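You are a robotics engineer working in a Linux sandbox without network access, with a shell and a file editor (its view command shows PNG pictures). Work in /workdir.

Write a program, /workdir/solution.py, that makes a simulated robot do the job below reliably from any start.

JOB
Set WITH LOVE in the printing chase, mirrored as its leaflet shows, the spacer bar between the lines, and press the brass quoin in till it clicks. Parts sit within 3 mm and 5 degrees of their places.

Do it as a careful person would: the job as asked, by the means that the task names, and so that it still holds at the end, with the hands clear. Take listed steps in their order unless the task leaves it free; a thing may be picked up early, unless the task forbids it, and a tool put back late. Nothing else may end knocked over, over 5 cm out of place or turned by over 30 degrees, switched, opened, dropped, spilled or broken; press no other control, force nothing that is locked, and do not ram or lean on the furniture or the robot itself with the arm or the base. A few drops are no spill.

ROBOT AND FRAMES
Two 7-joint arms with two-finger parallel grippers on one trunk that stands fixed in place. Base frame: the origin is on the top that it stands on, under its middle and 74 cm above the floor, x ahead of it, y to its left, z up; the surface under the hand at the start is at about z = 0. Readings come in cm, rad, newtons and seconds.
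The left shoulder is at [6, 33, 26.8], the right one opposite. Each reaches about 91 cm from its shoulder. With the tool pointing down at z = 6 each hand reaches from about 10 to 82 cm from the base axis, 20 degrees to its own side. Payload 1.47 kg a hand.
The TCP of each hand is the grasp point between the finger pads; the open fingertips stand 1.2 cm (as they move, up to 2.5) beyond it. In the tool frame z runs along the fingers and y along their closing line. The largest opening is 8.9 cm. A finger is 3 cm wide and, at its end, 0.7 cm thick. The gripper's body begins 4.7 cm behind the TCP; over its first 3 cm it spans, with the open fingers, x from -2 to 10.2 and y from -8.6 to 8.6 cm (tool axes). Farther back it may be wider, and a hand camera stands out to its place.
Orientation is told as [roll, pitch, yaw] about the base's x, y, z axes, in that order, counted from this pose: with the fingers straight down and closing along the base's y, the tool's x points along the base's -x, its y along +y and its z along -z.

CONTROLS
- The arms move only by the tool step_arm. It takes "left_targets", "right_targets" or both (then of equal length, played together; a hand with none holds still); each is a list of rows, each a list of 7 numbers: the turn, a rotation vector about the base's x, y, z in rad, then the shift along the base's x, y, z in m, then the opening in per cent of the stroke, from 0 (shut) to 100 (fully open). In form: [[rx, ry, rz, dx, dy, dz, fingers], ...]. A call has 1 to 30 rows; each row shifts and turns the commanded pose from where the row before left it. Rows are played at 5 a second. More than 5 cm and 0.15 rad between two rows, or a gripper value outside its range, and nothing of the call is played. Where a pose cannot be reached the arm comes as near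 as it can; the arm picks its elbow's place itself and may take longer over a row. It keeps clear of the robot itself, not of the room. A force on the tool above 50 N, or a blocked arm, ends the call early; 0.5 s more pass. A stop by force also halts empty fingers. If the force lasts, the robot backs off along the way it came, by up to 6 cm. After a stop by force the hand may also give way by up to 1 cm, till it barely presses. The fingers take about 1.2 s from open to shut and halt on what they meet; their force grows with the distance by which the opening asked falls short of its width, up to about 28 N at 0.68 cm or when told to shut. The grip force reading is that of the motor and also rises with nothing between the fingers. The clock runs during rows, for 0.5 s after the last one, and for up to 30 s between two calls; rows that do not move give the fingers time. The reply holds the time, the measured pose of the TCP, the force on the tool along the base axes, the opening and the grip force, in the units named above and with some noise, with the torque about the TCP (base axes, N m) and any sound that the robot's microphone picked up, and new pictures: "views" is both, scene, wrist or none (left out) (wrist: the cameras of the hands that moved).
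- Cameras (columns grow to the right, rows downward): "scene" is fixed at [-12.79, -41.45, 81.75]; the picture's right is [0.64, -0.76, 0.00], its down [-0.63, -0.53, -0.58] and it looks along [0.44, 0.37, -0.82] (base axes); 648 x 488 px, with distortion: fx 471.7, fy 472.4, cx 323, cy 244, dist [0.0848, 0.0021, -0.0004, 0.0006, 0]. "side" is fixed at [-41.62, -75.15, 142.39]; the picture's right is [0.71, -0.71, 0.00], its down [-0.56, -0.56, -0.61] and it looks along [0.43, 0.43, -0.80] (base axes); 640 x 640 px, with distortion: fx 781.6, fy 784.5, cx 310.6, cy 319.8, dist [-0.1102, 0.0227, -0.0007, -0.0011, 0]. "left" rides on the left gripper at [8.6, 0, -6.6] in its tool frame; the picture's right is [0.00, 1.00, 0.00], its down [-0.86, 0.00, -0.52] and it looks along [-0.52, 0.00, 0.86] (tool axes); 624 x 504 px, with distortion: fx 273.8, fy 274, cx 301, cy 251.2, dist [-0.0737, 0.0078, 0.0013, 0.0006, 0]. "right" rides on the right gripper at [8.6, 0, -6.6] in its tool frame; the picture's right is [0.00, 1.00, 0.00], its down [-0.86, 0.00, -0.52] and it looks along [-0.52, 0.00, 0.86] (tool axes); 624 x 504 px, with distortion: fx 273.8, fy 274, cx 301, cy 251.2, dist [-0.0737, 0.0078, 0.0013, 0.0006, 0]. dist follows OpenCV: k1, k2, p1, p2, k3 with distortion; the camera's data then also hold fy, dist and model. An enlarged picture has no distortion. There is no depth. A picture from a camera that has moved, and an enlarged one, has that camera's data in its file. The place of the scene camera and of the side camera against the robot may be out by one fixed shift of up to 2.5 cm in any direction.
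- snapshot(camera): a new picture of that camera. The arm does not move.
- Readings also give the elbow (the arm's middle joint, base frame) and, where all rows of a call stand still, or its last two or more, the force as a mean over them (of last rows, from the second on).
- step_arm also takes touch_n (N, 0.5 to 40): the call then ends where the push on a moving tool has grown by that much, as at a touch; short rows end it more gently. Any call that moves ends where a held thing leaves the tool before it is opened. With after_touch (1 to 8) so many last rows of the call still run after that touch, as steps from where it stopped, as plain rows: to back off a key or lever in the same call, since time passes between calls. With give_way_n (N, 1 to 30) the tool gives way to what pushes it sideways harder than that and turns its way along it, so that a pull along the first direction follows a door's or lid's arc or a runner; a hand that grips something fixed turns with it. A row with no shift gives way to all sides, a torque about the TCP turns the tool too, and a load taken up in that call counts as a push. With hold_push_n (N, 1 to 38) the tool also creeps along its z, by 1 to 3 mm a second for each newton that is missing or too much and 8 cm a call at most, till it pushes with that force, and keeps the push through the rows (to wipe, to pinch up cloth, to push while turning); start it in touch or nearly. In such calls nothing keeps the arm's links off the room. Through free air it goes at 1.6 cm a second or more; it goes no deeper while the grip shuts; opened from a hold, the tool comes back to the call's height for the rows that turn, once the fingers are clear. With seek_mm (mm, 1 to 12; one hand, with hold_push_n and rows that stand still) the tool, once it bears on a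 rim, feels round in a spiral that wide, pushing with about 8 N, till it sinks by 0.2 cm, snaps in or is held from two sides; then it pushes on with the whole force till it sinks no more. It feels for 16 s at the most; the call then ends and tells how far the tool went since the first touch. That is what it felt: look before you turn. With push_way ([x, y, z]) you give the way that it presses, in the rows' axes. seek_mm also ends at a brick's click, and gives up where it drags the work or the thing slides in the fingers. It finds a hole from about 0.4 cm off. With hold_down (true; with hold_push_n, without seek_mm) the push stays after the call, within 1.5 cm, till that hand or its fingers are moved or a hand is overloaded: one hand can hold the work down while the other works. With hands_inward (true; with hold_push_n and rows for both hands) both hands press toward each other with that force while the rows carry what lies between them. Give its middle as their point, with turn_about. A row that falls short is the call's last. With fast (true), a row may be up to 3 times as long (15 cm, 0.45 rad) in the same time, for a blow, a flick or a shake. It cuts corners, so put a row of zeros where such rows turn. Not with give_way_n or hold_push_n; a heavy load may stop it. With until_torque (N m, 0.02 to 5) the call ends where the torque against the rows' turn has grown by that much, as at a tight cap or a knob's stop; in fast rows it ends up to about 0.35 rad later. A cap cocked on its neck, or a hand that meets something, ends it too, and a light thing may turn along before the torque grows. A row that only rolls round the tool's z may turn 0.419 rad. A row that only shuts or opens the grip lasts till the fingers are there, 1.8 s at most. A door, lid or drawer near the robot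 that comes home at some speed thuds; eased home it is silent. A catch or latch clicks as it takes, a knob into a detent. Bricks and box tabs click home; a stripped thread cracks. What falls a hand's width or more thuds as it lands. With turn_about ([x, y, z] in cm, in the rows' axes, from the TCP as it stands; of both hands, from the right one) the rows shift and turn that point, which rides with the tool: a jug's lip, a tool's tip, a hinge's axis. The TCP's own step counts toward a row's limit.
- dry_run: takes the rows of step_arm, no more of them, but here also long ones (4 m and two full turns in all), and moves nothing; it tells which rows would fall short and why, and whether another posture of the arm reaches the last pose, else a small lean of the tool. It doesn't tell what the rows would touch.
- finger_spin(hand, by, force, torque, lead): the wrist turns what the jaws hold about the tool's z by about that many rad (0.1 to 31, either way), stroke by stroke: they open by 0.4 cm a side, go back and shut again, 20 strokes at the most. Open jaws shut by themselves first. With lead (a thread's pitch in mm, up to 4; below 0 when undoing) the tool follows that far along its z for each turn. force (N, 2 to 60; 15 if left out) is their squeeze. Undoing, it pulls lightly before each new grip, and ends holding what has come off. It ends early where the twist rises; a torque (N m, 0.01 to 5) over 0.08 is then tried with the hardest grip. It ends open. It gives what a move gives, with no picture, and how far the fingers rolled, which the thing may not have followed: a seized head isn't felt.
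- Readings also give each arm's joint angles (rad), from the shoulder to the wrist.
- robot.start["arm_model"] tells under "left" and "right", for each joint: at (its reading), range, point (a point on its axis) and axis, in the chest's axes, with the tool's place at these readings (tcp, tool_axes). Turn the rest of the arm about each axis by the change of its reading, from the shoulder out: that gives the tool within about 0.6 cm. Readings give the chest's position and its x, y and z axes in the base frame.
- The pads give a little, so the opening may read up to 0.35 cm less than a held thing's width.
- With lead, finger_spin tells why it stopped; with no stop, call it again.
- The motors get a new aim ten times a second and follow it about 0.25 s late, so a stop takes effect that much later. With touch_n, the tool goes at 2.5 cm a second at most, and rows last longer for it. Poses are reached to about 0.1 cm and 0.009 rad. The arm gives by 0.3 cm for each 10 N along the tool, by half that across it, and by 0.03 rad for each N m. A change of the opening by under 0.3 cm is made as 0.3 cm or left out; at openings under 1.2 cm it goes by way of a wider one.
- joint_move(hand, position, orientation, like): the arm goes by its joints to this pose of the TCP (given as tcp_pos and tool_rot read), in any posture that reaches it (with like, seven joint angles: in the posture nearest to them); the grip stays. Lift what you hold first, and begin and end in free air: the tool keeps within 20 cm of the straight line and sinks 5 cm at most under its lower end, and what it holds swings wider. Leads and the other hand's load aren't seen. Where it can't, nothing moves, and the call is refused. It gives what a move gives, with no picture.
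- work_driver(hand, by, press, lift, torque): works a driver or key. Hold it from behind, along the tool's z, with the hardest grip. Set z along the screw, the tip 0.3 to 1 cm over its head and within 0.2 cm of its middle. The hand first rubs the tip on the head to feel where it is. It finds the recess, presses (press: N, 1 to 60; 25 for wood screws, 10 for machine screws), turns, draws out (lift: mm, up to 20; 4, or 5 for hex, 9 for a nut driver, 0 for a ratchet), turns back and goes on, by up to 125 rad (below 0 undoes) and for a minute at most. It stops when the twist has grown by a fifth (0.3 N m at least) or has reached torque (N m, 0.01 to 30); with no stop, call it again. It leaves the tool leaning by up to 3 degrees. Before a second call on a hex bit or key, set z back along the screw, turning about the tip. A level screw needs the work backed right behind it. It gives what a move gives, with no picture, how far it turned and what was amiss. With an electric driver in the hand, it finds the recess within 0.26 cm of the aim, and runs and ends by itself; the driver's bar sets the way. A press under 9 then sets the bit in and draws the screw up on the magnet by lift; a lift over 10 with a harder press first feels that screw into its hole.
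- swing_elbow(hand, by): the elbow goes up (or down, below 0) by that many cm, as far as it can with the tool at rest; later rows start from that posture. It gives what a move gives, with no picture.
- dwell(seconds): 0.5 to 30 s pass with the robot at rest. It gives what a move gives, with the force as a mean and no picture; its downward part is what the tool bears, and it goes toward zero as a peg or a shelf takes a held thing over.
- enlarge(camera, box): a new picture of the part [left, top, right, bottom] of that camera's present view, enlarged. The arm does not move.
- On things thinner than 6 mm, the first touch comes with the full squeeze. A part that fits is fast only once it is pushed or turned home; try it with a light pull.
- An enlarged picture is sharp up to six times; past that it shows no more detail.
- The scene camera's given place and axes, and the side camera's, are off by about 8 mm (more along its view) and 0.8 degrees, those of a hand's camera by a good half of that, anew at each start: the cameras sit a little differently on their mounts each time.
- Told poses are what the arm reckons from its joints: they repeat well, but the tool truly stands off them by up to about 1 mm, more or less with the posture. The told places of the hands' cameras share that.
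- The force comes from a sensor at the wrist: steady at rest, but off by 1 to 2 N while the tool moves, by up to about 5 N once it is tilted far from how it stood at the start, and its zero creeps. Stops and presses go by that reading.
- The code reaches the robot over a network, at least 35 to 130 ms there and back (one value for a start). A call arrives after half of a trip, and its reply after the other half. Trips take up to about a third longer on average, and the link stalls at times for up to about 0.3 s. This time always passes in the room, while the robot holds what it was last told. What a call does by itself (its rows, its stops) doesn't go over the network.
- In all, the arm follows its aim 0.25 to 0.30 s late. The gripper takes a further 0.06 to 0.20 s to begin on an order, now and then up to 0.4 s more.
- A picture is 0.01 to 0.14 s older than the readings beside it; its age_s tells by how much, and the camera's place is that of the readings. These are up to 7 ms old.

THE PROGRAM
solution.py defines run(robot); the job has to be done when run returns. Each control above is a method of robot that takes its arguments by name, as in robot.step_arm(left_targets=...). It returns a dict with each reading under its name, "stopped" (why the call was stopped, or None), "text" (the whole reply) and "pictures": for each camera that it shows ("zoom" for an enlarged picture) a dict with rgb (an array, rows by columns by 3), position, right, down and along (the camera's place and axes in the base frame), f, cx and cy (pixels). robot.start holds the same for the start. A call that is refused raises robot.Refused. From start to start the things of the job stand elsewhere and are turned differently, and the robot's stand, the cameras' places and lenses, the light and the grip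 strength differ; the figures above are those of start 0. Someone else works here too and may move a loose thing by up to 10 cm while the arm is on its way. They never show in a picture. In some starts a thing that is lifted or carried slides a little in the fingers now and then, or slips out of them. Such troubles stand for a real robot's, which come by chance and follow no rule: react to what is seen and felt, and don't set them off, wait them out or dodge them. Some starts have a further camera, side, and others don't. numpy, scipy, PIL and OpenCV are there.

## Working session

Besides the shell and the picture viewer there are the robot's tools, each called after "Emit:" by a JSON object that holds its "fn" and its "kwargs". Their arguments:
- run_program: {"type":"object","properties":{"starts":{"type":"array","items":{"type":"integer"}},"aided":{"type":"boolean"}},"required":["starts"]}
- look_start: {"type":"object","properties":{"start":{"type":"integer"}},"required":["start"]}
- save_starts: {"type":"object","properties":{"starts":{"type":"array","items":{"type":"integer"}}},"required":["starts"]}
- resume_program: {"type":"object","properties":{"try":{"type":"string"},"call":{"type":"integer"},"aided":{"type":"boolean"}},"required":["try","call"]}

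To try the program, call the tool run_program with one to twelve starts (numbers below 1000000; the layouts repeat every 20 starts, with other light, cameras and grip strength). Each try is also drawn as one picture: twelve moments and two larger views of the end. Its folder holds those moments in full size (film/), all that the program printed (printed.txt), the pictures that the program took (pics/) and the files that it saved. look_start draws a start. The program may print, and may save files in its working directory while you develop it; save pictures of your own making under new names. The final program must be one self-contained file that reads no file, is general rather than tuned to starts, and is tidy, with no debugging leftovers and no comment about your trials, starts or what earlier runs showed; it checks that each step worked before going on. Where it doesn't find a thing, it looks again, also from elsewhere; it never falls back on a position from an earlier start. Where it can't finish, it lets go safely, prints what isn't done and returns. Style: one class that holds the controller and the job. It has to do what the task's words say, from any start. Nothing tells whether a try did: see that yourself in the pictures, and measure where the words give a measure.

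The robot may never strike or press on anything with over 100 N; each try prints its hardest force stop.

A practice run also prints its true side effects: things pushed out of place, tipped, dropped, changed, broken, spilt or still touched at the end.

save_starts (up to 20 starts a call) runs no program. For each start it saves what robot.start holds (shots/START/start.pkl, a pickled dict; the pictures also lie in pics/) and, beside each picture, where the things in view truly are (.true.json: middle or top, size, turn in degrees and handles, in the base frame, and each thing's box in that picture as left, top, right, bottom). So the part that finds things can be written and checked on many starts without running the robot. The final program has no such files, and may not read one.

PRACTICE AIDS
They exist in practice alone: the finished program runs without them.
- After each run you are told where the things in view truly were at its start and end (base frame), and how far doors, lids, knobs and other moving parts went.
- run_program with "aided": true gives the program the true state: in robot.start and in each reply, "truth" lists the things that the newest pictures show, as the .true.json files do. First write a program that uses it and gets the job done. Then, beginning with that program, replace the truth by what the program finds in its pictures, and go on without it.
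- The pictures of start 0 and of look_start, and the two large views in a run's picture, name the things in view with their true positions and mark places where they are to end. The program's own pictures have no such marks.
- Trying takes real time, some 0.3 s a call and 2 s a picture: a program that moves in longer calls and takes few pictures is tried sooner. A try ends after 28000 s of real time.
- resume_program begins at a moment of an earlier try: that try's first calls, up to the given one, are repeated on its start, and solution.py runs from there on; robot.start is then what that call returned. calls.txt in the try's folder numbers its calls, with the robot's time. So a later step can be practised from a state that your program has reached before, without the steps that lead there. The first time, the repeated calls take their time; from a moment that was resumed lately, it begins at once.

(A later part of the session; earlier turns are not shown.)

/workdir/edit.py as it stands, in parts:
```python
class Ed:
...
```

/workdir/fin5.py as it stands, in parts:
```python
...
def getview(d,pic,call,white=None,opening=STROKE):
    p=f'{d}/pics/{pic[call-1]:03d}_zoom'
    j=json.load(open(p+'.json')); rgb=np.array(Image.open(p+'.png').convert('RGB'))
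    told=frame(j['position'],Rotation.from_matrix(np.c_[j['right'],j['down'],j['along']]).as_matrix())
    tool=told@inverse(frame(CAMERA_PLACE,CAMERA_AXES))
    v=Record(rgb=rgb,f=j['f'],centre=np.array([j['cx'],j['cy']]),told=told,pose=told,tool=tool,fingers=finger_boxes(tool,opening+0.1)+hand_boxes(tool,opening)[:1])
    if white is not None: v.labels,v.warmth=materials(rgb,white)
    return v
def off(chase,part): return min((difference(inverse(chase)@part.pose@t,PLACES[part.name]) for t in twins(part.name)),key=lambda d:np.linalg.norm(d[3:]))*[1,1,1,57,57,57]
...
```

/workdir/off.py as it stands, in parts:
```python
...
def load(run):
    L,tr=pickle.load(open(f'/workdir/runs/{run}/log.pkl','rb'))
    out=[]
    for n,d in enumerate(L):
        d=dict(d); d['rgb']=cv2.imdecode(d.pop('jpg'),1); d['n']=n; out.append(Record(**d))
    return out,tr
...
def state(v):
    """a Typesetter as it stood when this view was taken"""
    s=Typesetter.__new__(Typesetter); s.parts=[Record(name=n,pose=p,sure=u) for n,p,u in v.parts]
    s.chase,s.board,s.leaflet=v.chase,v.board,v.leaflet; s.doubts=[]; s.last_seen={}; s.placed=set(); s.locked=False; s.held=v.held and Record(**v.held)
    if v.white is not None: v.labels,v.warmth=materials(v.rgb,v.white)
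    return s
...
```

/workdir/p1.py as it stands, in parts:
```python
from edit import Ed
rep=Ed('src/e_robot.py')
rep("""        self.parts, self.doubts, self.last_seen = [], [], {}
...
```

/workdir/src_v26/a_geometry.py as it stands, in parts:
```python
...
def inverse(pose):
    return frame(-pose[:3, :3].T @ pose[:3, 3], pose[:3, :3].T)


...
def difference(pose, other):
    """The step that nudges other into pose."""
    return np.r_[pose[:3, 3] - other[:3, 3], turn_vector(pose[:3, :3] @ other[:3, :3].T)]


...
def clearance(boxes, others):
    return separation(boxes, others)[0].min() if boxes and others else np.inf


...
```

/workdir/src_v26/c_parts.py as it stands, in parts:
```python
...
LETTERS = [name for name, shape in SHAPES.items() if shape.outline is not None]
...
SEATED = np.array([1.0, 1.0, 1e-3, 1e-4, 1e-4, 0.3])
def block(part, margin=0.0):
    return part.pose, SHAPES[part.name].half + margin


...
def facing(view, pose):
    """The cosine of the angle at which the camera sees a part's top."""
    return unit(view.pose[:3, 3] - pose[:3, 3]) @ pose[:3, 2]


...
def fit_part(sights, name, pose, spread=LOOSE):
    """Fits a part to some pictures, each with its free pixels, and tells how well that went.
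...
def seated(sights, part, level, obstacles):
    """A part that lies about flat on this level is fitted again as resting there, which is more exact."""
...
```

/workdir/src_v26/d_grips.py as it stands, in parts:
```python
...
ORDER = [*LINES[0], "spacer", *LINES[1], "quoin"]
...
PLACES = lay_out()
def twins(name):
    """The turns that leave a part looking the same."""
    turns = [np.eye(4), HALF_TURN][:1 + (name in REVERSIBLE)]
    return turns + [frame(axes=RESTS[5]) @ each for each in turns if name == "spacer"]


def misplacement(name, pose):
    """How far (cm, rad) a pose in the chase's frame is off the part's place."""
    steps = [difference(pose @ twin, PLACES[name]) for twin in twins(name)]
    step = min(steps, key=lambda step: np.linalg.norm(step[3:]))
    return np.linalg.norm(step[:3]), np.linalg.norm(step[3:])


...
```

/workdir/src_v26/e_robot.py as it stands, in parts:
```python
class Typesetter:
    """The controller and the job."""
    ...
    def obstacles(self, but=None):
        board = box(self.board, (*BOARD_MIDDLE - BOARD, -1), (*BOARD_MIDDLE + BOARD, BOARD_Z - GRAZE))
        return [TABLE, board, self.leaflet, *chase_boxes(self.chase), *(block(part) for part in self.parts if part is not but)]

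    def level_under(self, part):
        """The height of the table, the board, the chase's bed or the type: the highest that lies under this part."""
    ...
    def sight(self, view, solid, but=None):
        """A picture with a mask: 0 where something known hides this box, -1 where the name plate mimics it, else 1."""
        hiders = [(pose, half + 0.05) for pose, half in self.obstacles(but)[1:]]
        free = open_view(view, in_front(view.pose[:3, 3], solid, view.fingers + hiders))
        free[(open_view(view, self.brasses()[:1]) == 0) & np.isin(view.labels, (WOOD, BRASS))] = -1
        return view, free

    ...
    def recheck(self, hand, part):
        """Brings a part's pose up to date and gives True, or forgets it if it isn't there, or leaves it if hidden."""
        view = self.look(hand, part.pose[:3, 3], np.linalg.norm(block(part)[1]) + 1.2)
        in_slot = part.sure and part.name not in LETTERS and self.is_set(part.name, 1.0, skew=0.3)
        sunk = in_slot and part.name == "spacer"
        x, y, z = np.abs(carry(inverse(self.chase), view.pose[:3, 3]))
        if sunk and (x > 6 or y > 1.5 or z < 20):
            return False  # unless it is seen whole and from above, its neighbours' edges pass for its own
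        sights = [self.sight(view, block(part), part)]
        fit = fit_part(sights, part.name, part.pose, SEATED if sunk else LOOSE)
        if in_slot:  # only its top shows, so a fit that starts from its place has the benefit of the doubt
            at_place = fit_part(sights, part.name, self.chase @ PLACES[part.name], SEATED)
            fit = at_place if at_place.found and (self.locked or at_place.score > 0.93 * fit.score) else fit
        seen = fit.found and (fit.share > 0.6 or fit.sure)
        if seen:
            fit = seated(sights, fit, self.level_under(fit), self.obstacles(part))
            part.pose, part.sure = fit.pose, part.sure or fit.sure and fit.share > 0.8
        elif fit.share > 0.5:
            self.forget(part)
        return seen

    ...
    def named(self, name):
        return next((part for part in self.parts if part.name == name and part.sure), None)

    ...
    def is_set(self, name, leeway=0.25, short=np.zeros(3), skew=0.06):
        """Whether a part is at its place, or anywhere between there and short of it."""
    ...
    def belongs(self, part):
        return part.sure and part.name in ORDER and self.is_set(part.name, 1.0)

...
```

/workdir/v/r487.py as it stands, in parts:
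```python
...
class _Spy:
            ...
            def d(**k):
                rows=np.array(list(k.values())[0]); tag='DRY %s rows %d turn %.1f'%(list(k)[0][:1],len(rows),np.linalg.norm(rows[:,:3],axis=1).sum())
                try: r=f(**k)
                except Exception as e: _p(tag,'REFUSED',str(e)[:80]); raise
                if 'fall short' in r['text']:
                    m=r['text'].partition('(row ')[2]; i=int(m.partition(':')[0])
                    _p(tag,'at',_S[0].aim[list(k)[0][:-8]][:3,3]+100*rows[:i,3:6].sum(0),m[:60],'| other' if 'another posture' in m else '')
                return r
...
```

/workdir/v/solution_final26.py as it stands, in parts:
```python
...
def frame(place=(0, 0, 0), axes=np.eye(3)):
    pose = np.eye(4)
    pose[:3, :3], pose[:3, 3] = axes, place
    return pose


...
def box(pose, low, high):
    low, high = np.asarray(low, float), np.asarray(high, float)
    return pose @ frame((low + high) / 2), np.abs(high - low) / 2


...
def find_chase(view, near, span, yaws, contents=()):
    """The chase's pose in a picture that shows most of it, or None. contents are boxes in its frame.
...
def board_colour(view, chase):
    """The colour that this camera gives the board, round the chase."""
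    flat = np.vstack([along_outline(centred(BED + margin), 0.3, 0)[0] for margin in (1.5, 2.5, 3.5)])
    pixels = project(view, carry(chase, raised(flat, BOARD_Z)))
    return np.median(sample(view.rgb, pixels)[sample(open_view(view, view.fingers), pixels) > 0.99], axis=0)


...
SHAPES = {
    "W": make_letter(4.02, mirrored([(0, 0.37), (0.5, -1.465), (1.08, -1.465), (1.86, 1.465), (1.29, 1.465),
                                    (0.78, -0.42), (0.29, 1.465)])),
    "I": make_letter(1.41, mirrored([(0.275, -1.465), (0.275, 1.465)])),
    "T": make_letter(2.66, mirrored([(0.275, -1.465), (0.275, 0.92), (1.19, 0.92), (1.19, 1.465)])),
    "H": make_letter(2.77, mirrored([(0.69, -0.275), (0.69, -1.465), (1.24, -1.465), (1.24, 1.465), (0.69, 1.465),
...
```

```bash
cd /workdir && cat > fin6.py <<'EOF'
import sys
exec(open('/workdir/off.py').read())
cv2.setNumThreads(1)
def offplace(s,part): return min((difference(inverse(s.chase)@part.pose@t,PLACES[part.name]) for t in twins(part.name)),key=lambda d:np.linalg.norm(d[3:]))*[1,1,1,57,57,57]
np.set_printoptions(precision=2)
for run in sys.argv[1:]:
    L,tr=load(run); tot=0
    for n,v in enumerate(L[:-1]):
        if v.by[0]!='recheck' or v.chase is None: continue
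        ps=[(nm,p,u) for nm,p,u in v.parts]
        nm,p,u=min(ps,key=lambda q:np.linalg.norm(q[1][:3,3]-v.point))
        if not(u and nm in LETTERS and nm in ORDER): continue
        before=misplacement(nm,inverse(v.chase)@p)
        if not(before[0]<1.0 and before[1]<0.6): continue
        tot+=1
        w=L[n+1]; q=[pp for a,pp,uu in w.parts if a==nm and uu]
        after=misplacement(nm,inverse(w.chase)@q[0]) if q else (9,9)
        if before[0]<0.25 and before[1]<0.06 and after[0]<0.25 and after[1]<0.06: continue
        s=state(v); part=s.named(nm)
        sights=[s.sight(v,block(part),part)]
        f=fit_part(sights,nm,part.pose); h=fit_part(sights,nm,s.chase@PLACES[nm],SEATED)
        g=seated(sights,f,s.level_under(f),s.obstacles(part))
        print(run,n,nm,'before %.2f %.2f'%before,'facing %.2f'%facing(v,s.chase@PLACES[nm]),'old',offplace(s,g),'ok' if f.found else 'NO','clr %.2f'%clearance([block(f)],s.obstacles(part)),
              '| place',offplace(s,h)[[0,1,5]],'ok' if h.found else 'NO','score %.2f match %.2f'%(h.score/max(f.score,1e-3),h.match/max(f.match,1)),flush=True)
    print(run,'rechecks near place',tot,flush=True)
EOF
(timeout 550 python fin6.py $(ls runs | grep -E '^034_') > v/a.txt 2>&1 &  timeout 550 python fin6.py $(ls runs | grep -E '^03[567]_') > v/b.txt 2>&1; wait); cat v/a.txt; cat v/b.txt
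```

```text
034_start606 rechecks near place 37
034_start702 158 E before 0.26 0.00 facing 0.90 old [-0.14  0.01 -0.    0.18  0.1  -0.26] ok clr -0.02 | place [-0.14  0.01 -0.24] ok score 1.10 match 1.01
034_start702 rechecks near place 36
034_start704 rechecks near place 39
034_start707 rechecks near place 37
034_start708 rechecks near place 36
034_start709 rechecks near place 36
034_start710 133 E before 0.07 0.01 facing 0.89 old [-0.1   0.03  0.    0.07  0.09  0.04] ok clr -0.02 | place [-0.1   0.03  0.04] ok score 1.03 match 1.01
034_start710 142 E before 0.10 0.08 facing 0.87 old [0.02 0.07 0.   0.15 0.17 0.14] ok clr -0.03 | place [0.02 0.07 0.06] ok score 1.00 match 1.01
034_start710 rechecks near place 43
034_start711 80 T before 0.01 0.01 facing 0.80 old [  0.4   -0.02   0.07  -1.4  -20.54  -1.23] ok clr -0.73 | place [0.03 0.01 0.  ] ok score 0.87 match 0.90
034_start711 87 T before 0.41 0.36 facing 0.99 old [  0.4    0.02   0.16   1.62 -20.98  -0.58] ok clr -0.71 | place [ 0.03  0.02 -0.03] ok score 0.91 match 0.85
034_start711 93 T before 0.43 0.37 facing 0.93 old [ 0.   -0.01  0.01  0.17 -0.05 -0.01] ok clr -0.48 | place [-0.   -0.02  0.02] ok score 1.06 match 1.04
034_start711 rechecks near place 45
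034_start715 rechecks near place 36
034_start717 138 E before 0.26 0.01 facing 0.91 old [-0.1   0.04 -0.    0.07  0.02 -0.24] ok clr -0.01 | place [-0.1   0.04 -0.24] ok score 1.10 match 0.91
034_start717 rechecks near place 36
034_start719 60 I before 0.35 0.01 facing 0.79 old [-0.07 -0.12  0.    0.11  0.01  0.8 ] ok clr 0.09 | place [-0.07 -0.12  0.7 ] ok score 0.98 match 1.01
034_start719 rechecks near place 37
034_start726 rechecks near place 36
035_start460 338 H before 0.01 0.00 facing 0.98 old [-0.18 -0.03  0.2  -0.72 -4.32  7.6 ] NO clr -0.22 | place [-0.22 -0.01  9.26] NO score -1.00 match 0.72
035_start460 348 O before 0.02 0.01 facing 0.75 old [ 0.02  0.02 -0.01  0.04  0.08 -9.24] ok clr -0.07 | place [ 0.03  0.02 -1.77] ok score 1.01 match 1.04
035_start460 365 O before 0.03 0.17 facing 0.97 old [-0.    0.03 -0.    0.05 -0.   -0.05] ok clr -0.02 | place [-0.    0.03 -0.01] ok score 1.00 match 0.98
035_start460 rechecks near place 92
035_start463 122 W before 0.07 0.00 facing 0.99 old [ 0.    0.02 -0.13  2.98 -0.87  0.07] NO clr -0.24 | place [-0.02 -0.02 -0.09] NO score 0.97 match 0.94
035_start463 273 O before 0.07 0.00 facing 0.98 old [-0.22  0.03 -0.   -2.73  1.93  0.34] NO clr -0.25 | place [-0.2   0.07  0.05] NO score 0.97 match 1.03
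035_start463 rechecks near place 67
035_start473 95 I before 0.02 0.01 facing 0.98 old [ 0.03 -0.02 -0.01  0.48 -1.95  0.17] NO clr -0.09 | place [-0.01 -0.02  0.04] NO score 0.93 match 1.02
035_start473 96 T before 0.03 0.00 facing 0.99 old [-0.01 -0.02  0.01  0.47  0.16  0.09] NO clr -0.01 | place [-0.   -0.02  0.06] NO score -1804.34 match 1.00
035_start473 97 H before 0.04 0.00 facing 1.00 old [-0.06  0.01  0.1   2.07  1.77 -0.13] NO clr -0.04 | place [-0.03 -0.02  0.03] NO score 0.60 match 0.98
035_start473 rechecks near place 24
035_start482 93 I before 0.37 0.01 facing 0.91 old [-0.04 -0.06  0.01  0.15 -0.17  0.63] ok clr -0.04 | place [-0.04 -0.06  0.71] ok score 1.02 match 1.00
035_start482 rechecks near place 149
035_start487 200 O before 0.38 0.01 facing 0.93 old [-0.22  0.03 -0.    0.12 -0.1   0.05] ok clr -0.52 | place [-0.22  0.03  0.12] ok score 0.89 match 0.97
035_start487 212 O before 0.22 0.00 facing 0.98 old [-0.25  0.03  0.01 -0.   -0.25 -0.05] ok clr 0.04 | place [-0.24  0.04 -0.02] ok score 0.97 match 0.82
035_start487 217 L before 0.06 0.00 facing 0.49 old [-0.21 -0.19  0.12 -0.64  3.94  7.24] ok clr -0.28 | place [-0.02  0.06 -0.96] ok score 0.98 match 0.93
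035_start487 218 O before 0.25 0.00 facing 0.48 old [-0.22  0.18  0.   -0.12  0.02  0.07] ok clr -0.20 | place [-0.22  0.19 -0.03] ok score 0.97 match 0.83
035_start487 232 L before 0.28 0.01 facing 0.99 old [-0.02  0.05 -0.    0.18 -0.03  0.05] ok clr -0.05 | place [-0.02  0.05  0.02] ok score 1.00 match 1.00
035_start487 233 O before 0.28 0.00 facing 1.00 old [-0.23  0.04 -0.01  0.18 -0.03 -0.14] ok clr -0.02 | place [-0.23  0.04 -0.27] ok score 1.00 match 0.97
035_start487 245 V before 0.27 0.00 facing 0.91 old [-0.17  0.03 -0.    0.08 -0.11  0.09] ok clr -0.05 | place [-0.17  0.03  0.12] ok score 1.01 match 1.01
035_start487 261 E before 0.16 0.00 facing 0.91 old [-0.26  0.03 -0.01  0.04 -0.1  -0.1 ] ok clr -0.05 | place [-0.25  0.03 -0.14] ok score 1.02 match 0.93
035_start487 270 E before 0.26 0.00 facing 0.87 old [-0.13  0.06 -0.01  0.15  0.   -0.05] ok clr -0.03 | place [-0.13  0.05 -0.1 ] ok score 1.01 match 1.01
035_start487 276 W before 0.02 0.00 facing 0.97 old [-0.07  0.04 -0.16 -0.54  2.89  0.58] NO clr -0.27 | place [0.01 0.01 0.23] NO score 0.83 match 1.06
035_start487 282 O before 0.05 0.01 facing 0.96 old [-0.11  0.08  0.19  0.75  2.38 -0.04] NO clr -0.05 | place [-0.14  0.07  0.81] NO score 1.07 match 0.84
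035_start487 294 W before 0.00 0.00 facing 0.90 old [ 0.01 -0.    0.   -0.36 -0.22  0.09] NO clr -0.02 | place [0.01 0.   0.15] NO score 0.99 match 1.00
035_start487 303 V before 0.48 0.36 facing 0.99 old [-0.14  0.04 -0.    0.01 -0.13 -0.02] ok clr -0.23 | place [-0.14  0.04 -0.06] ok score 1.01 match 1.16
035_start487 333 O before 0.00 0.00 facing 0.97 old [-0.06  0.16 -0.    0.13 -0.06 -0.56] ok clr -0.38 | place [-0.07  0.16 -0.36] ok score 0.90 match 0.80
035_start487 345 O before 0.11 0.07 facing 0.97 old [-0.01  0.11 -0.    0.06 -0.06  5.36] ok clr -0.38 | place [-0.04  0.12  2.98] ok score 0.95 match 0.50
035_start487 354 O before 0.14 0.14 facing 0.71 old [ 0.01  0.06 -0.01  0.2  -0.03  0.81] ok clr -0.05 | place [-0.    0.05  0.72] ok score 1.00 match 0.93
035_start487 379 E before 0.15 0.00 facing 0.82 old [ 0.16  0.1  -0.09  3.48  2.4   0.87] NO clr -0.36 | place [0.22 0.06 2.15] ok score 1.11 match 0.97
035_start487 387 E before 0.20 0.08 facing 0.99 old [-0.13  0.08  0.    0.1   0.06 -0.24] ok clr -0.36 | place [-0.13  0.08 -0.24] ok score 0.99 match 0.88
035_start487 400 E before 0.15 0.00 facing 0.97 old [-0.25  0.04 -0.01  0.25  0.04 -3.49] ok clr -0.54 | place [-0.25  0.04 -3.4 ] ok score 0.99 match 0.99
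035_start487 413 E before 0.26 0.06 facing 0.96 old [-0.26  0.03 -0.01  0.27  0.03 -3.74] ok clr -0.53 | place [-0.26  0.03 -3.69] ok score 0.97 match 0.96
035_start487 425 E before 0.27 0.07 facing 0.78 old [-0.15  0.05  0.13  0.49 -0.23  0.66] NO clr -0.01 | place [-0.06  0.03  0.66] NO score 0.95 match 0.97
035_start487 430 E before 0.00 0.00 facing 0.78 old [  0.45  -0.19   0.03 -13.58  -6.09   1.41] ok clr -0.65 | place [0.23 0.03 0.66] ok score 0.77 match 0.66
035_start487 445 E before 0.49 0.25 facing 0.96 old [  0.39  -0.26   0.23 -21.04  -5.81   0.01] NO clr -0.69 | place [-0.26  0.09 -2.86] ok score 1.76 match 1.48
035_start487 455 E before 0.66 0.43 facing 0.87 old [ -0.11  -0.26   0.51 -24.66  -0.99  -0.21] ok clr -0.09 | place [0.06 0.13 7.64] NO score 0.65 match 0.24
035_start487 467 E before 0.00 0.00 facing 0.94 old [ 0.14  0.17  0.01 -0.71  0.02  0.03] NO clr -0.27 | place [0.16 0.17 0.52] NO score -8132.70 match 1.00
035_start487 474 O before 0.03 0.01 facing 0.86 old [ 0.15  0.12 -0.23  5.93 -6.83  2.28] ok clr -0.56 | place [-0.08  0.13  0.38] ok score 0.91 match 0.65
035_start487 487 E before 0.13 0.00 facing 0.92 old [-0.25  0.04 -0.   -0.01 -0.06  0.08] ok clr 0.01 | place [-0.25  0.04  0.09] ok score 0.99 match 0.99
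035_start487 498 O before 0.29 0.16 facing 0.99 old [-0.07  0.18 -0.19  9.02 -4.15  1.95] ok clr -0.54 | place [-0.12  0.09 -2.35] ok score 1.00 match 0.71
035_start487 499 E before 0.25 0.00 facing 0.96 old [-0.18  0.03 -0.01  0.19 -0.01  0.29] ok clr -0.17 | place [-0.18  0.03  0.3 ] ok score 0.99 match 0.93
035_start487 rechecks near place 168
035_start488 304 T before 0.12 0.01 facing 0.95 old [-0.06 -0.02  0.13  2.67  4.47  2.48] ok clr -0.21 | place [0.02 0.01 0.32] ok score 0.98 match 0.67
035_start488 311 T before 0.14 0.10 facing 0.93 old [ 0.   -0.01  0.01  0.07  0.54  0.24] ok clr -0.27 | place [ 0.01 -0.   -0.09] ok score 1.02 match 0.79
035_start488 403 T before 0.02 0.00 facing 0.97 old [ 0.05 -0.01 -0.03 -0.21 -1.79 -0.25] NO clr -0.08 | place [ 0.01 -0.01  0.01] NO score 1.01 match 0.90
035_start488 404 H before 0.02 0.00 facing 0.99 old [ 0.01 -0.01 -0.06 -0.17  0.35  0.06] NO clr -0.08 | place [ 0.   -0.02  0.  ] NO score 0.96 match 1.02
035_start488 507 H before 0.02 0.00 facing 0.95 old [ 0.01 -0.01 -0.11 -0.1  -5.22  0.07] NO clr -0.23 | place [-0.07 -0.02  0.14] NO score -799.23 match 0.96
035_start488 509 V before 0.04 0.01 facing 0.97 old [-0.07 -0.03 -0.22 -1.82  0.86 -0.26] NO clr -0.29 | place [-0.04 -0.05 -0.17] NO score 0.93 match 0.82
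035_start488 rechecks near place 127
035_start491 114 T before 0.40 0.01 facing 0.88 old [-0.06 -0.   -0.   -0.01  0.02 -0.17] ok clr 0.00 | place [-0.06 -0.   -0.16] ok score 1.00 match 1.01
035_start491 rechecks near place 75
035_start495 261 O before 0.04 0.00 facing 0.98 old [ 0.02  0.01  0.15 -0.75 -5.13  0.21] NO clr -0.14 | place [-0.02  0.02  1.41] NO score -506.45 match 0.69
035_start495 298 E before 0.13 0.00 facing 0.91 old [-0.39  0.09  0.01  0.53 14.26  0.31] ok clr -0.28 | place [-0.07  0.07 -0.09] ok score 1.00 match 0.89
035_start495 320 E before 0.40 0.25 facing 0.82 old [ 0.01  0.05 -0.    0.18  0.06  0.07] ok clr -0.02 | place [0.01 0.05 0.  ] ok score 1.00 match 1.01
035_start495 rechecks near place 72
036_start482 rechecks near place 26
037_start804 rechecks near place 37
037_start811 154 V before 0.27 0.00 facing 0.89 old [-0.02  0.06 -0.    0.13  0.12  0.08] ok clr -0.01 | place [-0.02  0.05  0.02] ok score 1.00 match 0.99
037_start811 rechecks near place 37
```

```bash
cd /workdir && python - <<'EOF'
from edit import Ed
rep=Ed('src/e_robot.py')
rep('''            fit = at_place if at_place.found and (self.locked or at_place.score > 0.93 * fit.score) else fit
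''','''            fit = at_place if at_place.found and (self.locked or at_place.score > 0.93 * fit.score) else fit
        elif self.belongs(part) and clearance([block(fit)], self.obstacles(part)) < -0.5:  # it can't lean into its neighbours
            upright = fit_part(sights, part.name, part.pose, SEATED)
            fit = upright if upright.found and upright.match > 0.8 * fit.match else fit
''')
EOF
./build.sh && diff solution.py v/solution_final26.py; awk '{ if (length($0)>m) m=length($0) } END {print "longest line", m}' v/solution_final26.py solution.py
cat > fin7.py <<'EOF'
from fin5 import *
def again(start,cxy,ccall,items):
    d=[r for r in fin2.runs if r.endswith(str(start))][0]
    tok,t,pic,_,_=fin2.load(d)
    v=getview(d,pic,ccall)
    chase=find_chase(v,np.array([*cxy,0.]),3,[-np.pi/2],[(PLACES[n],SHAPES[n].half+0.1) for n in 'WITH'])
    white=board_colour(v,chase)
    for name,call in items:
        v=getview(d,pic,call,white)
        s=Typesetter.__new__(Typesetter); s.chase=s.board=chase; s.leaflet=box(frame((90,0,0)),(0,0,0),(1,1,1)); s.locked=False; s.last_seen={}
        s.parts=[Record(name=n,pose=chase@PLACES[n],sure=True) for n in 'WITH']; part=s.named(name); s.look=lambda *a:v
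        print(start,call,name,s.recheck('left',part),off(chase,part),s.is_set(name))
again(912,(30,3),213,[('T',214),('H',215)])
again(919,(30,-2),208,[('T',209),('H',210)])
again(919,(30,-2),295,[('T',296),('H',297)])
EOF
python fin7.py
cat > fin8.py <<'EOF'
import sys
exec(open('/workdir/off.py').read())
cv2.setNumThreads(1); np.set_printoptions(precision=2)
old={}; exec(open('/workdir/v/solution_final26.py').read(),old)
def offplace(s,part): return min((difference(inverse(s.chase)@part.pose@t,PLACES[part.name]) for t in twins(part.name)),key=lambda d:np.linalg.norm(d[3:]))*[1,1,1,57,57,57]
for run in sys.argv[1:]:
    L,tr=load(run); tot=0
    for n,v in enumerate(L):
        if v.by[0]!='recheck' or v.chase is None: continue
        nm,p,u=min(v.parts,key=lambda q:np.linalg.norm(q[1][:3,3]-v.point))
        if not(u and nm in ORDER and misplacement(nm,inverse(v.chase)@p)[0]<1.0): continue
        res=[]
        for f in (old['Typesetter'].recheck,Typesetter.recheck):
            s=state(v); s.look=lambda *a:v; part=s.named(nm); r=f(s,v.hand,part); res.append((r,offplace(s,part),s.is_set(nm)))
        tot+=1
        if res[0][0]!=res[1][0] or np.abs(res[0][1]-res[1][1]).max()>0.05: print(run,n,nm,*res[0],'->',*res[1],flush=True)
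    print(run,tot,flush=True)
EOF
(timeout 500 python fin8.py $(ls runs | grep -E '^034_|^03[67]_') > v/a.txt 2>&1 &  timeout 500 python fin8.py $(ls runs | grep -E '^035_') > v/b.txt 2>&1; wait); cat v/a.txt v/b.txt
```

```text
1230,1232d1229
<         elif self.belongs(part) and clearance([block(fit)], self.obstacles(part)) < -0.5:  # it can't lean into its neighbours
<             upright = fit_part(sights, part.name, part.pose, SEATED)
<             fit = upright if upright.found and upright.match > 0.8 * fit.match else fit
longest line 136
912 214 T True [ 0.01 -0.07  0.01  0.24 -0.12  0.17] True
912 215 H True [ 0.03 -0.05  0.    0.24 -0.12  0.07] True
919 209 T True [ 0.04 -0.05  0.    0.08 -0.29  0.05] True
919 210 H True [ 0.04  0.01 -0.01  0.08 -0.29  0.24] True
919 296 T True [ 0.03 -0.03 -0.   -0.03 -0.26  0.02] True
919 297 H True [ 0.05 -0.02 -0.02 -0.03 -0.26  0.25] True
034_start606 45
034_start702 44
034_start704 47
034_start707 45
034_start708 44
034_start709 44
034_start710 52
034_start711 80 T True [  0.4   -0.02   0.07  -1.4  -20.54  -1.23] False -> True [ 0.03  0.01 -0.   -0.07 -0.12 -0.  ] True
034_start711 86 I True [ 0.02  0.03 -0.    1.72  0.07  0.42] True -> True [ 0.03  0.01  0.   -0.02 -0.15  0.23] True
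034_start711 92 I True [-0.01 -0.02  0.    0.54  0.28 -0.04] True -> True [-0.01 -0.   -0.    1.73  0.06 -0.35] True
034_start711 53
034_start715 44
034_start717 44
034_start719 45
034_start726 44
036_start482 32
037_start804 45
037_start811 45
035_start460 106
035_start463 77
035_start473 27
035_start482 149 T True [-0.01 -0.01  0.    0.1   0.05 -0.07] True -> True [-0.   -0.01  0.    0.1  -0.08 -0.07] True
035_start482 169
035_start487 400 E True [-0.25  0.04 -0.01  0.25  0.04 -3.49] False -> True [-0.25  0.04 -0.01  0.21 -0.03 -3.48] False
035_start487 423 T True [ 0.04  0.01  0.01  0.19 -0.04  0.02] True -> True [0.04 0.01 0.01 0.23 0.14 0.07] True
035_start487 441 V True [-0.16  0.01 -0.11  1.21  0.59 -0.2 ] True -> True [-0.14  0.01 -0.01  0.23  0.14 -0.08] True
035_start487 199
035_start488 140
```

```bash
cd /workdir && cp -r src src_v27 && cp solution.py v/solution_final27.py
```

```text
(no output)
```

Emit:
{"fn": "run_program", "kwargs": {"starts": [921,923,924,926,928,932]}}

```text
start 921: the program ran to its end; ended at 684 s after 549 calls; force stops 0; side effects: none; picture: runs/040_start921/film.png
truly, at the start (base frame, cm): wooden w letter middle [39.1, 33.3, 1.8], turned 78.0 degrees; wooden i letter middle [42.7, -4.0, 1.8], turned -90.0 degrees; wooden t letter middle [42.0, -29.2, 1.8], turned -36.0 degrees; wooden h letter middle [33.8, 35.5, 1.8], turned -83.0 degrees; wooden l letter middle [27.3, -28.8, 1.8], turned 159.0 degrees; wooden o letter middle [18.8, 18.1, 1.5], turned 76.0 degrees; wooden v letter middle [19.5, -8.7, 1.7], turned 80.0 degrees; wooden e letter middle [44.6, 20.1, 1.7], turned -121.0 degrees; brown spacer bar middle [40.0, -19.0, 1.3], turned -90.0 degrees; brass spring quoin middle [40.0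, 25.0, 1.6], turned 0.0 degrees; iron printing chase middle [30.0, 3.0, 1.5], turned -90.0 degrees; type project board middle [32.0, 3.0, 0.3], turned -90.0 degrees; greeting leaflet middle [61.0, -2.8, 13.3], turned -91.0 degrees; wooden u letter middle [25.0, -19.3, 1.8], turned -88.0 degrees; wooden y letter middle [25.0, 32.1, 1.8], turned -89.0 degrees
truly, at the end (base frame, cm): wooden w letter middle [32.5, -1.2, 2.5], turned -90.0 degrees; wooden i letter middle [32.5, 1.5, 2.5], turned -90.0 degrees; wooden t letter middle [32.5, 3.5, 2.5], turned -90.0 degrees; wooden h letter middle [32.5, 6.2, 2.5], turned -90.0 degrees; wooden l letter middle [27.7, -2.0, 2.5], turned -90.0 degrees; wooden o letter middle [27.7, 0.6, 2.5], turned -90.0 degrees; wooden v letter middle [27.7, 3.6, 2.5], turned -90.0 degrees; wooden e letter middle [27.7, 6.4, 2.5], turned -90.0 degrees; brown spacer bar middle [30.1, 2.2, 2.0], turned -90.0 degrees; brass spring quoin middle [30.0, 8.4, 2.3], turned -91.0 degrees; tea towel middle [39.5, -68.6, 1.6], its own corners [[37.0, -61.3, 0.1], [26.7, -70.9, 0.1], [51.2, -73.9, 0.4], [44.3, -57.0, 0.2]], 28% lying open; wooden y letter middle [25.0, 32.1, 1.8], turned -89.0 degrees; sealed card blank case middle [59.0, 76.0, 4.7], turned -93.0 degrees; wooden u letter middle [25.0, -19.3, 1.8], turned -88.0 degrees
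WITH LOVE is set and the quoin is locked.

start 923: the program ran to its end; ended at 774 s after 602 calls; force stops 0; side effects: none; picture: runs/040_start923/film.png
truly, at the start (base frame, cm): wooden w letter middle [34.8, 34.3, 1.8], turned 66.0 degrees; wooden i letter middle [43.6, -8.1, 1.8], turned 150.0 degrees; wooden t letter middle [19.5, -5.5, 1.7], turned -163.0 degrees; wooden h letter middle [21.7, 22.8, 1.8], turned -11.0 degrees; wooden l letter middle [13.0, -20.7, 1.2], turned -93.0 degrees; wooden o letter middle [19.5, 8.6, 1.7], turned -176.0 degrees; wooden v letter middle [32.3, -29.3, 1.8], turned 176.0 degrees; wooden e letter middle [43.1, 14.0, 1.8], turned -175.0 degrees; brown spacer bar middle [40.0, -19.0, 1.3], turned -90.0 degrees; brass spring quoin middle [40.0, 25.0, 1.6], turned 0.0 degrees; iron printing chase middle [30.0, 3.0, 1.5], turned -90.0 degrees; greeting leaflet middle [58.1, -1.4, 13.3], turned -91.0 degrees; type project board middle [32.0, 3.0, 0.3], turned -90.0 degrees; wooden u letter middle [25.0, -19.3, 1.8], turned -88.0 degrees; wooden y letter middle [25.0, 32.1, 1.8], turned -89.0 degrees; tea towel middle [39.5, -68.6, 1.6], its own corners [[37.0, -61.3, 0.1], [26.7, -70.9, 0.1], [51.2, -73.9, 0.4], [44.3, -57.1, 0.2]], 28% lying open
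truly, at the end (base frame, cm): wooden w letter middle [32.5, -1.2, 2.5], turned -90.0 degrees; wooden i letter middle [32.5, 1.5, 2.5], turned 90.0 degrees; wooden t letter middle [32.5, 3.5, 2.5], turned -90.0 degrees; wooden h letter middle [32.5, 6.2, 2.5], turned -90.0 degrees; wooden l letter middle [27.7, -2.1, 2.5], turned -90.0 degrees; wooden o letter middle [27.7, 0.6, 2.5], turned 90.0 degrees; wooden v letter middle [27.6, 3.6, 2.5], turned -90.0 degrees; wooden e letter middle [27.6, 6.3, 2.5], turned -90.0 degrees; brown spacer bar middle [30.1, 2.2, 2.0], turned -90.0 degrees; brass spring quoin middle [30.0, 8.4, 2.3], turned -90.0 degrees; tea towel middle [39.5, -68.6, 1.6], its own corners [[37.0, -61.3, 0.1], [26.7, -70.9, 0.1], [51.2, -73.9, 0.4], [44.3, -57.1, 0.2]], 28% lying open; wooden y letter middle [25.0, 32.1, 1.8], turned -89.0 degrees; sealed card blank case middle [59.0, 76.0, 4.7], turned -93.0 degrees; wooden u letter middle [25.0, -19.3, 1.8], turned -88.0 degrees
WITH LOVE is set and the quoin is locked.

start 924: the program ran to its end; ended at 920 s after 774 calls; force stops 0; side effects: none; picture: runs/040_start924/film.png
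truly, at the start (base frame, cm): wooden w letter middle [33.8, 28.2, 1.8], turned -57.0 degrees; wooden i letter middle [47.9, 3.8, 1.2], turned 136.0 degrees; wooden t letter middle [45.2, -21.6, 1.5], turned 137.0 degrees; wooden h letter middle [38.7, 40.9, 1.2], turned 63.0 degrees; wooden l letter middle [13.8, -24.5, 1.2], turned 107.0 degrees; wooden o letter middle [18.8, 21.8, 1.5], turned -171.0 degrees; wooden v letter middle [22.8, -9.9, 1.8], turned 1.0 degrees; wooden e letter middle [45.8, 11.2, 1.5], turned -59.0 degrees; brown spacer bar middle [40.0, -19.0, 1.3], turned -90.0 degrees; brass spring quoin middle [41.7, 24.0, 1.3], turned -167.0 degrees; iron printing chase middle [30.0, 3.0, 1.5], turned -90.0 degrees; type project board middle [32.0, 3.0, 0.3], turned -90.0 degrees; greeting leaflet middle [61.5, -0.1, 13.3], turned -90.0 degrees; wooden u letter middle [25.0, -19.3, 1.8], turned -88.0 degrees; wooden y letter middle [25.0, 32.1, 1.8], turned -89.0 degrees
truly, at the end (base frame, cm): wooden w letter middle [32.5, -1.2, 2.5], turned -90.0 degrees; wooden i letter middle [32.5, 1.5, 2.5], turned 90.0 degrees; wooden t letter middle [32.5, 3.5, 2.5], turned -90.0 degrees; wooden h letter middle [32.5, 6.2, 2.5], turned -90.0 degrees; wooden l letter middle [27.6, -2.0, 2.5], turned -90.0 degrees; wooden o letter middle [27.7, 0.6, 2.5], turned 90.0 degrees; wooden v letter middle [27.7, 3.6, 2.5], turned -90.0 degrees; wooden e letter middle [27.7, 6.4, 2.5], turned -90.0 degrees; brown spacer bar middle [30.1, 2.2, 2.0], turned -90.0 degrees; brass spring quoin middle [30.0, 8.4, 2.3], turned 89.0 degrees; tea towel middle [39.5, -68.6, 1.6], its own corners [[37.0, -61.3, 0.1], [26.7, -70.9, 0.1], [51.2, -73.9, 0.4], [44.3, -57.0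, 0.2]], 28% lying open; wooden y letter middle [25.0, 32.1, 1.8], turned -89.0 degrees; sealed card blank case middle [59.0, 76.0, 4.7], turned -93.0 degrees; wooden u letter middle [25.0, -19.3, 1.8], turned -88.0 degrees
WITH LOVE is set and the quoin is locked.

start 926: the program ran to its end; ended at 725 s after 541 calls; force stops 0; side effects: none; picture: runs/040_start926/film.png
truly, at the start (base frame, cm): wooden w letter middle [34.3, 34.8, 1.8], turned 155.0 degrees; wooden i letter middle [38.8, -4.2, 1.8], turned 23.0 degrees; wooden t letter middle [30.3, -6.4, 1.8], turned -149.0 degrees; wooden h letter middle [31.4, 25.9, 1.8], turned -128.0 degrees; wooden l letter middle [20.2, -23.2, 1.8], turned -69.0 degrees; wooden o letter middle [16.9, 21.1, 1.2], turned -82.0 degrees; wooden v letter middle [31.7, -14.2, 1.8], turned -58.0 degrees; wooden e letter middle [38.1, 20.4, 1.8], turned 17.0 degrees; brown spacer bar middle [40.0, -14.0, 1.3], turned -90.0 degrees; brass spring quoin middle [40.0, 30.0, 1.6], turned 0.0 degrees; greeting leaflet middle [59.0, 17.8, 13.3], turned -86.0 degrees; iron printing chase middle [30.0, 8.0, 1.5], turned -90.0 degrees; type project board middle [32.0, 8.0, 0.3], turned -90.0 degrees; wooden u letter middle [25.0, -14.3, 1.8], turned -88.0 degrees; wooden y letter middle [25.0, 37.1, 1.8], turned -89.0 degrees
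truly, at the end (base frame, cm): wooden w letter middle [32.5, 3.8, 2.5], turned -90.0 degrees; wooden i letter middle [32.5, 6.5, 2.5], turned 90.0 degrees; wooden t letter middle [32.5, 8.5, 2.5], turned -90.0 degrees; wooden h letter middle [32.5, 11.2, 2.5], turned 90.0 degrees; wooden l letter middle [27.7, 3.0, 2.5], turned -90.0 degrees; wooden o letter middle [27.6, 5.6, 2.5], turned 90.0 degrees; wooden v letter middle [27.6, 8.6, 2.5], turned -90.0 degrees; wooden e letter middle [27.6, 11.4, 2.5], turned -90.0 degrees; brown spacer bar middle [30.1, 7.2, 2.0], turned -90.0 degrees; brass spring quoin middle [30.0, 13.4, 2.3], turned -90.0 degrees; tea towel middle [39.5, -63.6, 1.6], its own corners [[37.0, -56.3, 0.1], [26.7, -65.9, 0.1], [51.2, -68.9, 0.4], [44.3, -52.0, 0.2]], 28% lying open; wooden y letter middle [25.0, 37.1, 1.8], turned -89.0 degrees; sealed card blank case middle [59.0, 81.0, 4.7], turned -93.0 degrees
WITH LOVE is set and the quoin is locked.

start 928: the program ran to its end; ended at 734 s after 542 calls; force stops 0; side effects: none; picture: runs/040_start928/film.png
truly, at the start (base frame, cm): wooden w letter middle [33.3, 44.9, 1.8], turned -99.0 degrees; wooden i letter middle [32.9, -3.2, 1.8], turned 82.0 degrees; wooden t letter middle [29.6, -20.8, 1.6], turned -158.0 degrees; wooden h letter middle [31.9, 27.4, 1.8], turned -44.0 degrees; wooden l letter middle [19.6, -9.0, 1.7], turned 102.0 degrees; wooden o letter middle [21.2, 30.5, 1.8], turned -22.0 degrees; wooden v letter middle [36.6, -19.3, 1.8], turned -151.0 degrees; wooden e letter middle [44.8, 4.4, 1.6], turned 124.0 degrees; brown spacer bar middle [40.0, -9.0, 1.3], turned -90.0 degrees; brass spring quoin middle [40.0, 35.0, 1.6],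 turned 0.0 degrees; iron printing chase middle [30.0, 13.0, 1.5], turned -90.0 degrees; type project board middle [32.0, 13.0, 0.3], turned -90.0 degrees; greeting leaflet middle [58.4, 8.8, 13.3], turned -89.0 degrees; wooden u letter middle [25.0, -9.3, 1.8], turned -88.0 degrees; wooden y letter middle [25.0, 42.1, 1.8], turned -89.0 degrees
truly, at the end (base frame, cm): wooden w letter middle [32.5, 8.8, 2.5], turned -90.0 degrees; wooden i letter middle [32.5, 11.5, 2.5], turned 90.0 degrees; wooden t letter middle [32.5, 13.5, 2.5], turned -90.0 degrees; wooden h letter middle [32.5, 16.2, 2.5], turned -90.0 degrees; wooden l letter middle [27.6, 8.0, 2.5], turned -90.0 degrees; wooden o letter middle [27.6, 10.6, 2.5], turned 90.0 degrees; wooden v letter middle [27.6, 13.6, 2.5], turned -90.0 degrees; wooden e letter middle [27.6, 16.4, 2.5], turned -90.0 degrees; brown spacer bar middle [30.0, 12.2, 2.0], turned -90.0 degrees; brass spring quoin middle [30.0, 18.4, 2.3], turned -90.0 degrees; tea towel middle [39.5, -58.6, 1.6], its own corners [[37.0, -51.3, 0.1], [26.7, -60.9, 0.1], [51.2, -63.9, 0.4], [44.3, -47.0, 0.2]], 28% lying open; wooden y letter middle [25.0, 42.1, 1.8], turned -89.0 degrees; sealed card blank case middle [59.0, 86.0, 4.7], turned -93.0 degrees
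WITH LOVE is set and the quoin is locked.

start 932: the program ran to its end; ended at 788 s after 608 calls; force stops 0; side effects: none; picture: runs/040_start932/film.png
truly, at the start (base frame, cm): wooden w letter middle [37.2, 33.7, 1.8], turned 137.0 degrees; wooden i letter middle [33.1, -12.3, 1.8], turned 1.0 degrees; wooden t letter middle [19.6, -7.5, 1.7], turned -110.0 degrees; wooden h letter middle [22.3, 26.2, 1.8], turned 7.0 degrees; wooden l letter middle [7.3, -19.2, 1.2], turned 96.0 degrees; wooden o letter middle [16.8, 17.7, 1.2], turned -69.0 degrees; wooden v letter middle [36.9, -33.5, 1.2], turned 77.0 degrees; wooden e letter middle [44.9, -8.5, 1.6], turned 166.0 degrees; brown spacer bar middle [40.0, -19.0, 1.3], turned -90.0 degrees; brass spring quoin middle [40.0, 25.0, 1.6], turned 0.0 degrees; greeting leaflet middle [58.1, 6.0, 13.3], turned -89.0 degrees; wooden u letter middle [25.0, -19.3, 1.8], turned -88.0 degrees; iron printing chase middle [30.0, 3.0, 1.5], turned -90.0 degrees; type project board middle [32.0, 3.0, 0.3], turned -90.0 degrees; wooden y letter middle [25.0, 32.1, 1.8], turned -89.0 degrees
truly, at the end (base frame, cm): wooden w letter middle [32.5, -1.2, 2.5], turned -90.0 degrees; wooden i letter middle [32.5, 1.5, 2.5], turned 90.0 degrees; wooden t letter middle [32.5, 3.5, 2.5], turned -90.0 degrees; wooden h letter middle [32.5, 6.2, 2.5], turned 90.0 degrees; wooden l letter middle [27.6, -2.0, 2.5], turned -90.0 degrees; wooden o letter middle [27.6, 0.6, 2.5], turned -90.0 degrees; wooden v letter middle [27.6, 3.6, 2.5], turned -90.0 degrees; wooden e letter middle [27.6, 6.4, 2.5], turned -90.0 degrees; brown spacer bar middle [30.0, 2.2, 2.0], turned -90.0 degrees; brass spring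 quoin middle [30.0, 8.4, 2.3], turned -91.0 degrees; tea towel middle [39.5, -68.6, 1.6], its own corners [[37.0, -61.3, 0.1], [26.7, -70.9, 0.1], [51.2, -73.9, 0.4], [44.3, -57.0, 0.2]], 28% lying open; wooden y letter middle [25.0, 32.1, 1.8], turned -89.0 degrees; sealed card blank case middle [59.0, 76.0, 4.7], turned -93.0 degrees; wooden u letter middle [25.0, -19.3, 1.8], turned -88.0 degrees
WITH LOVE is set and the quoin is locked.
```

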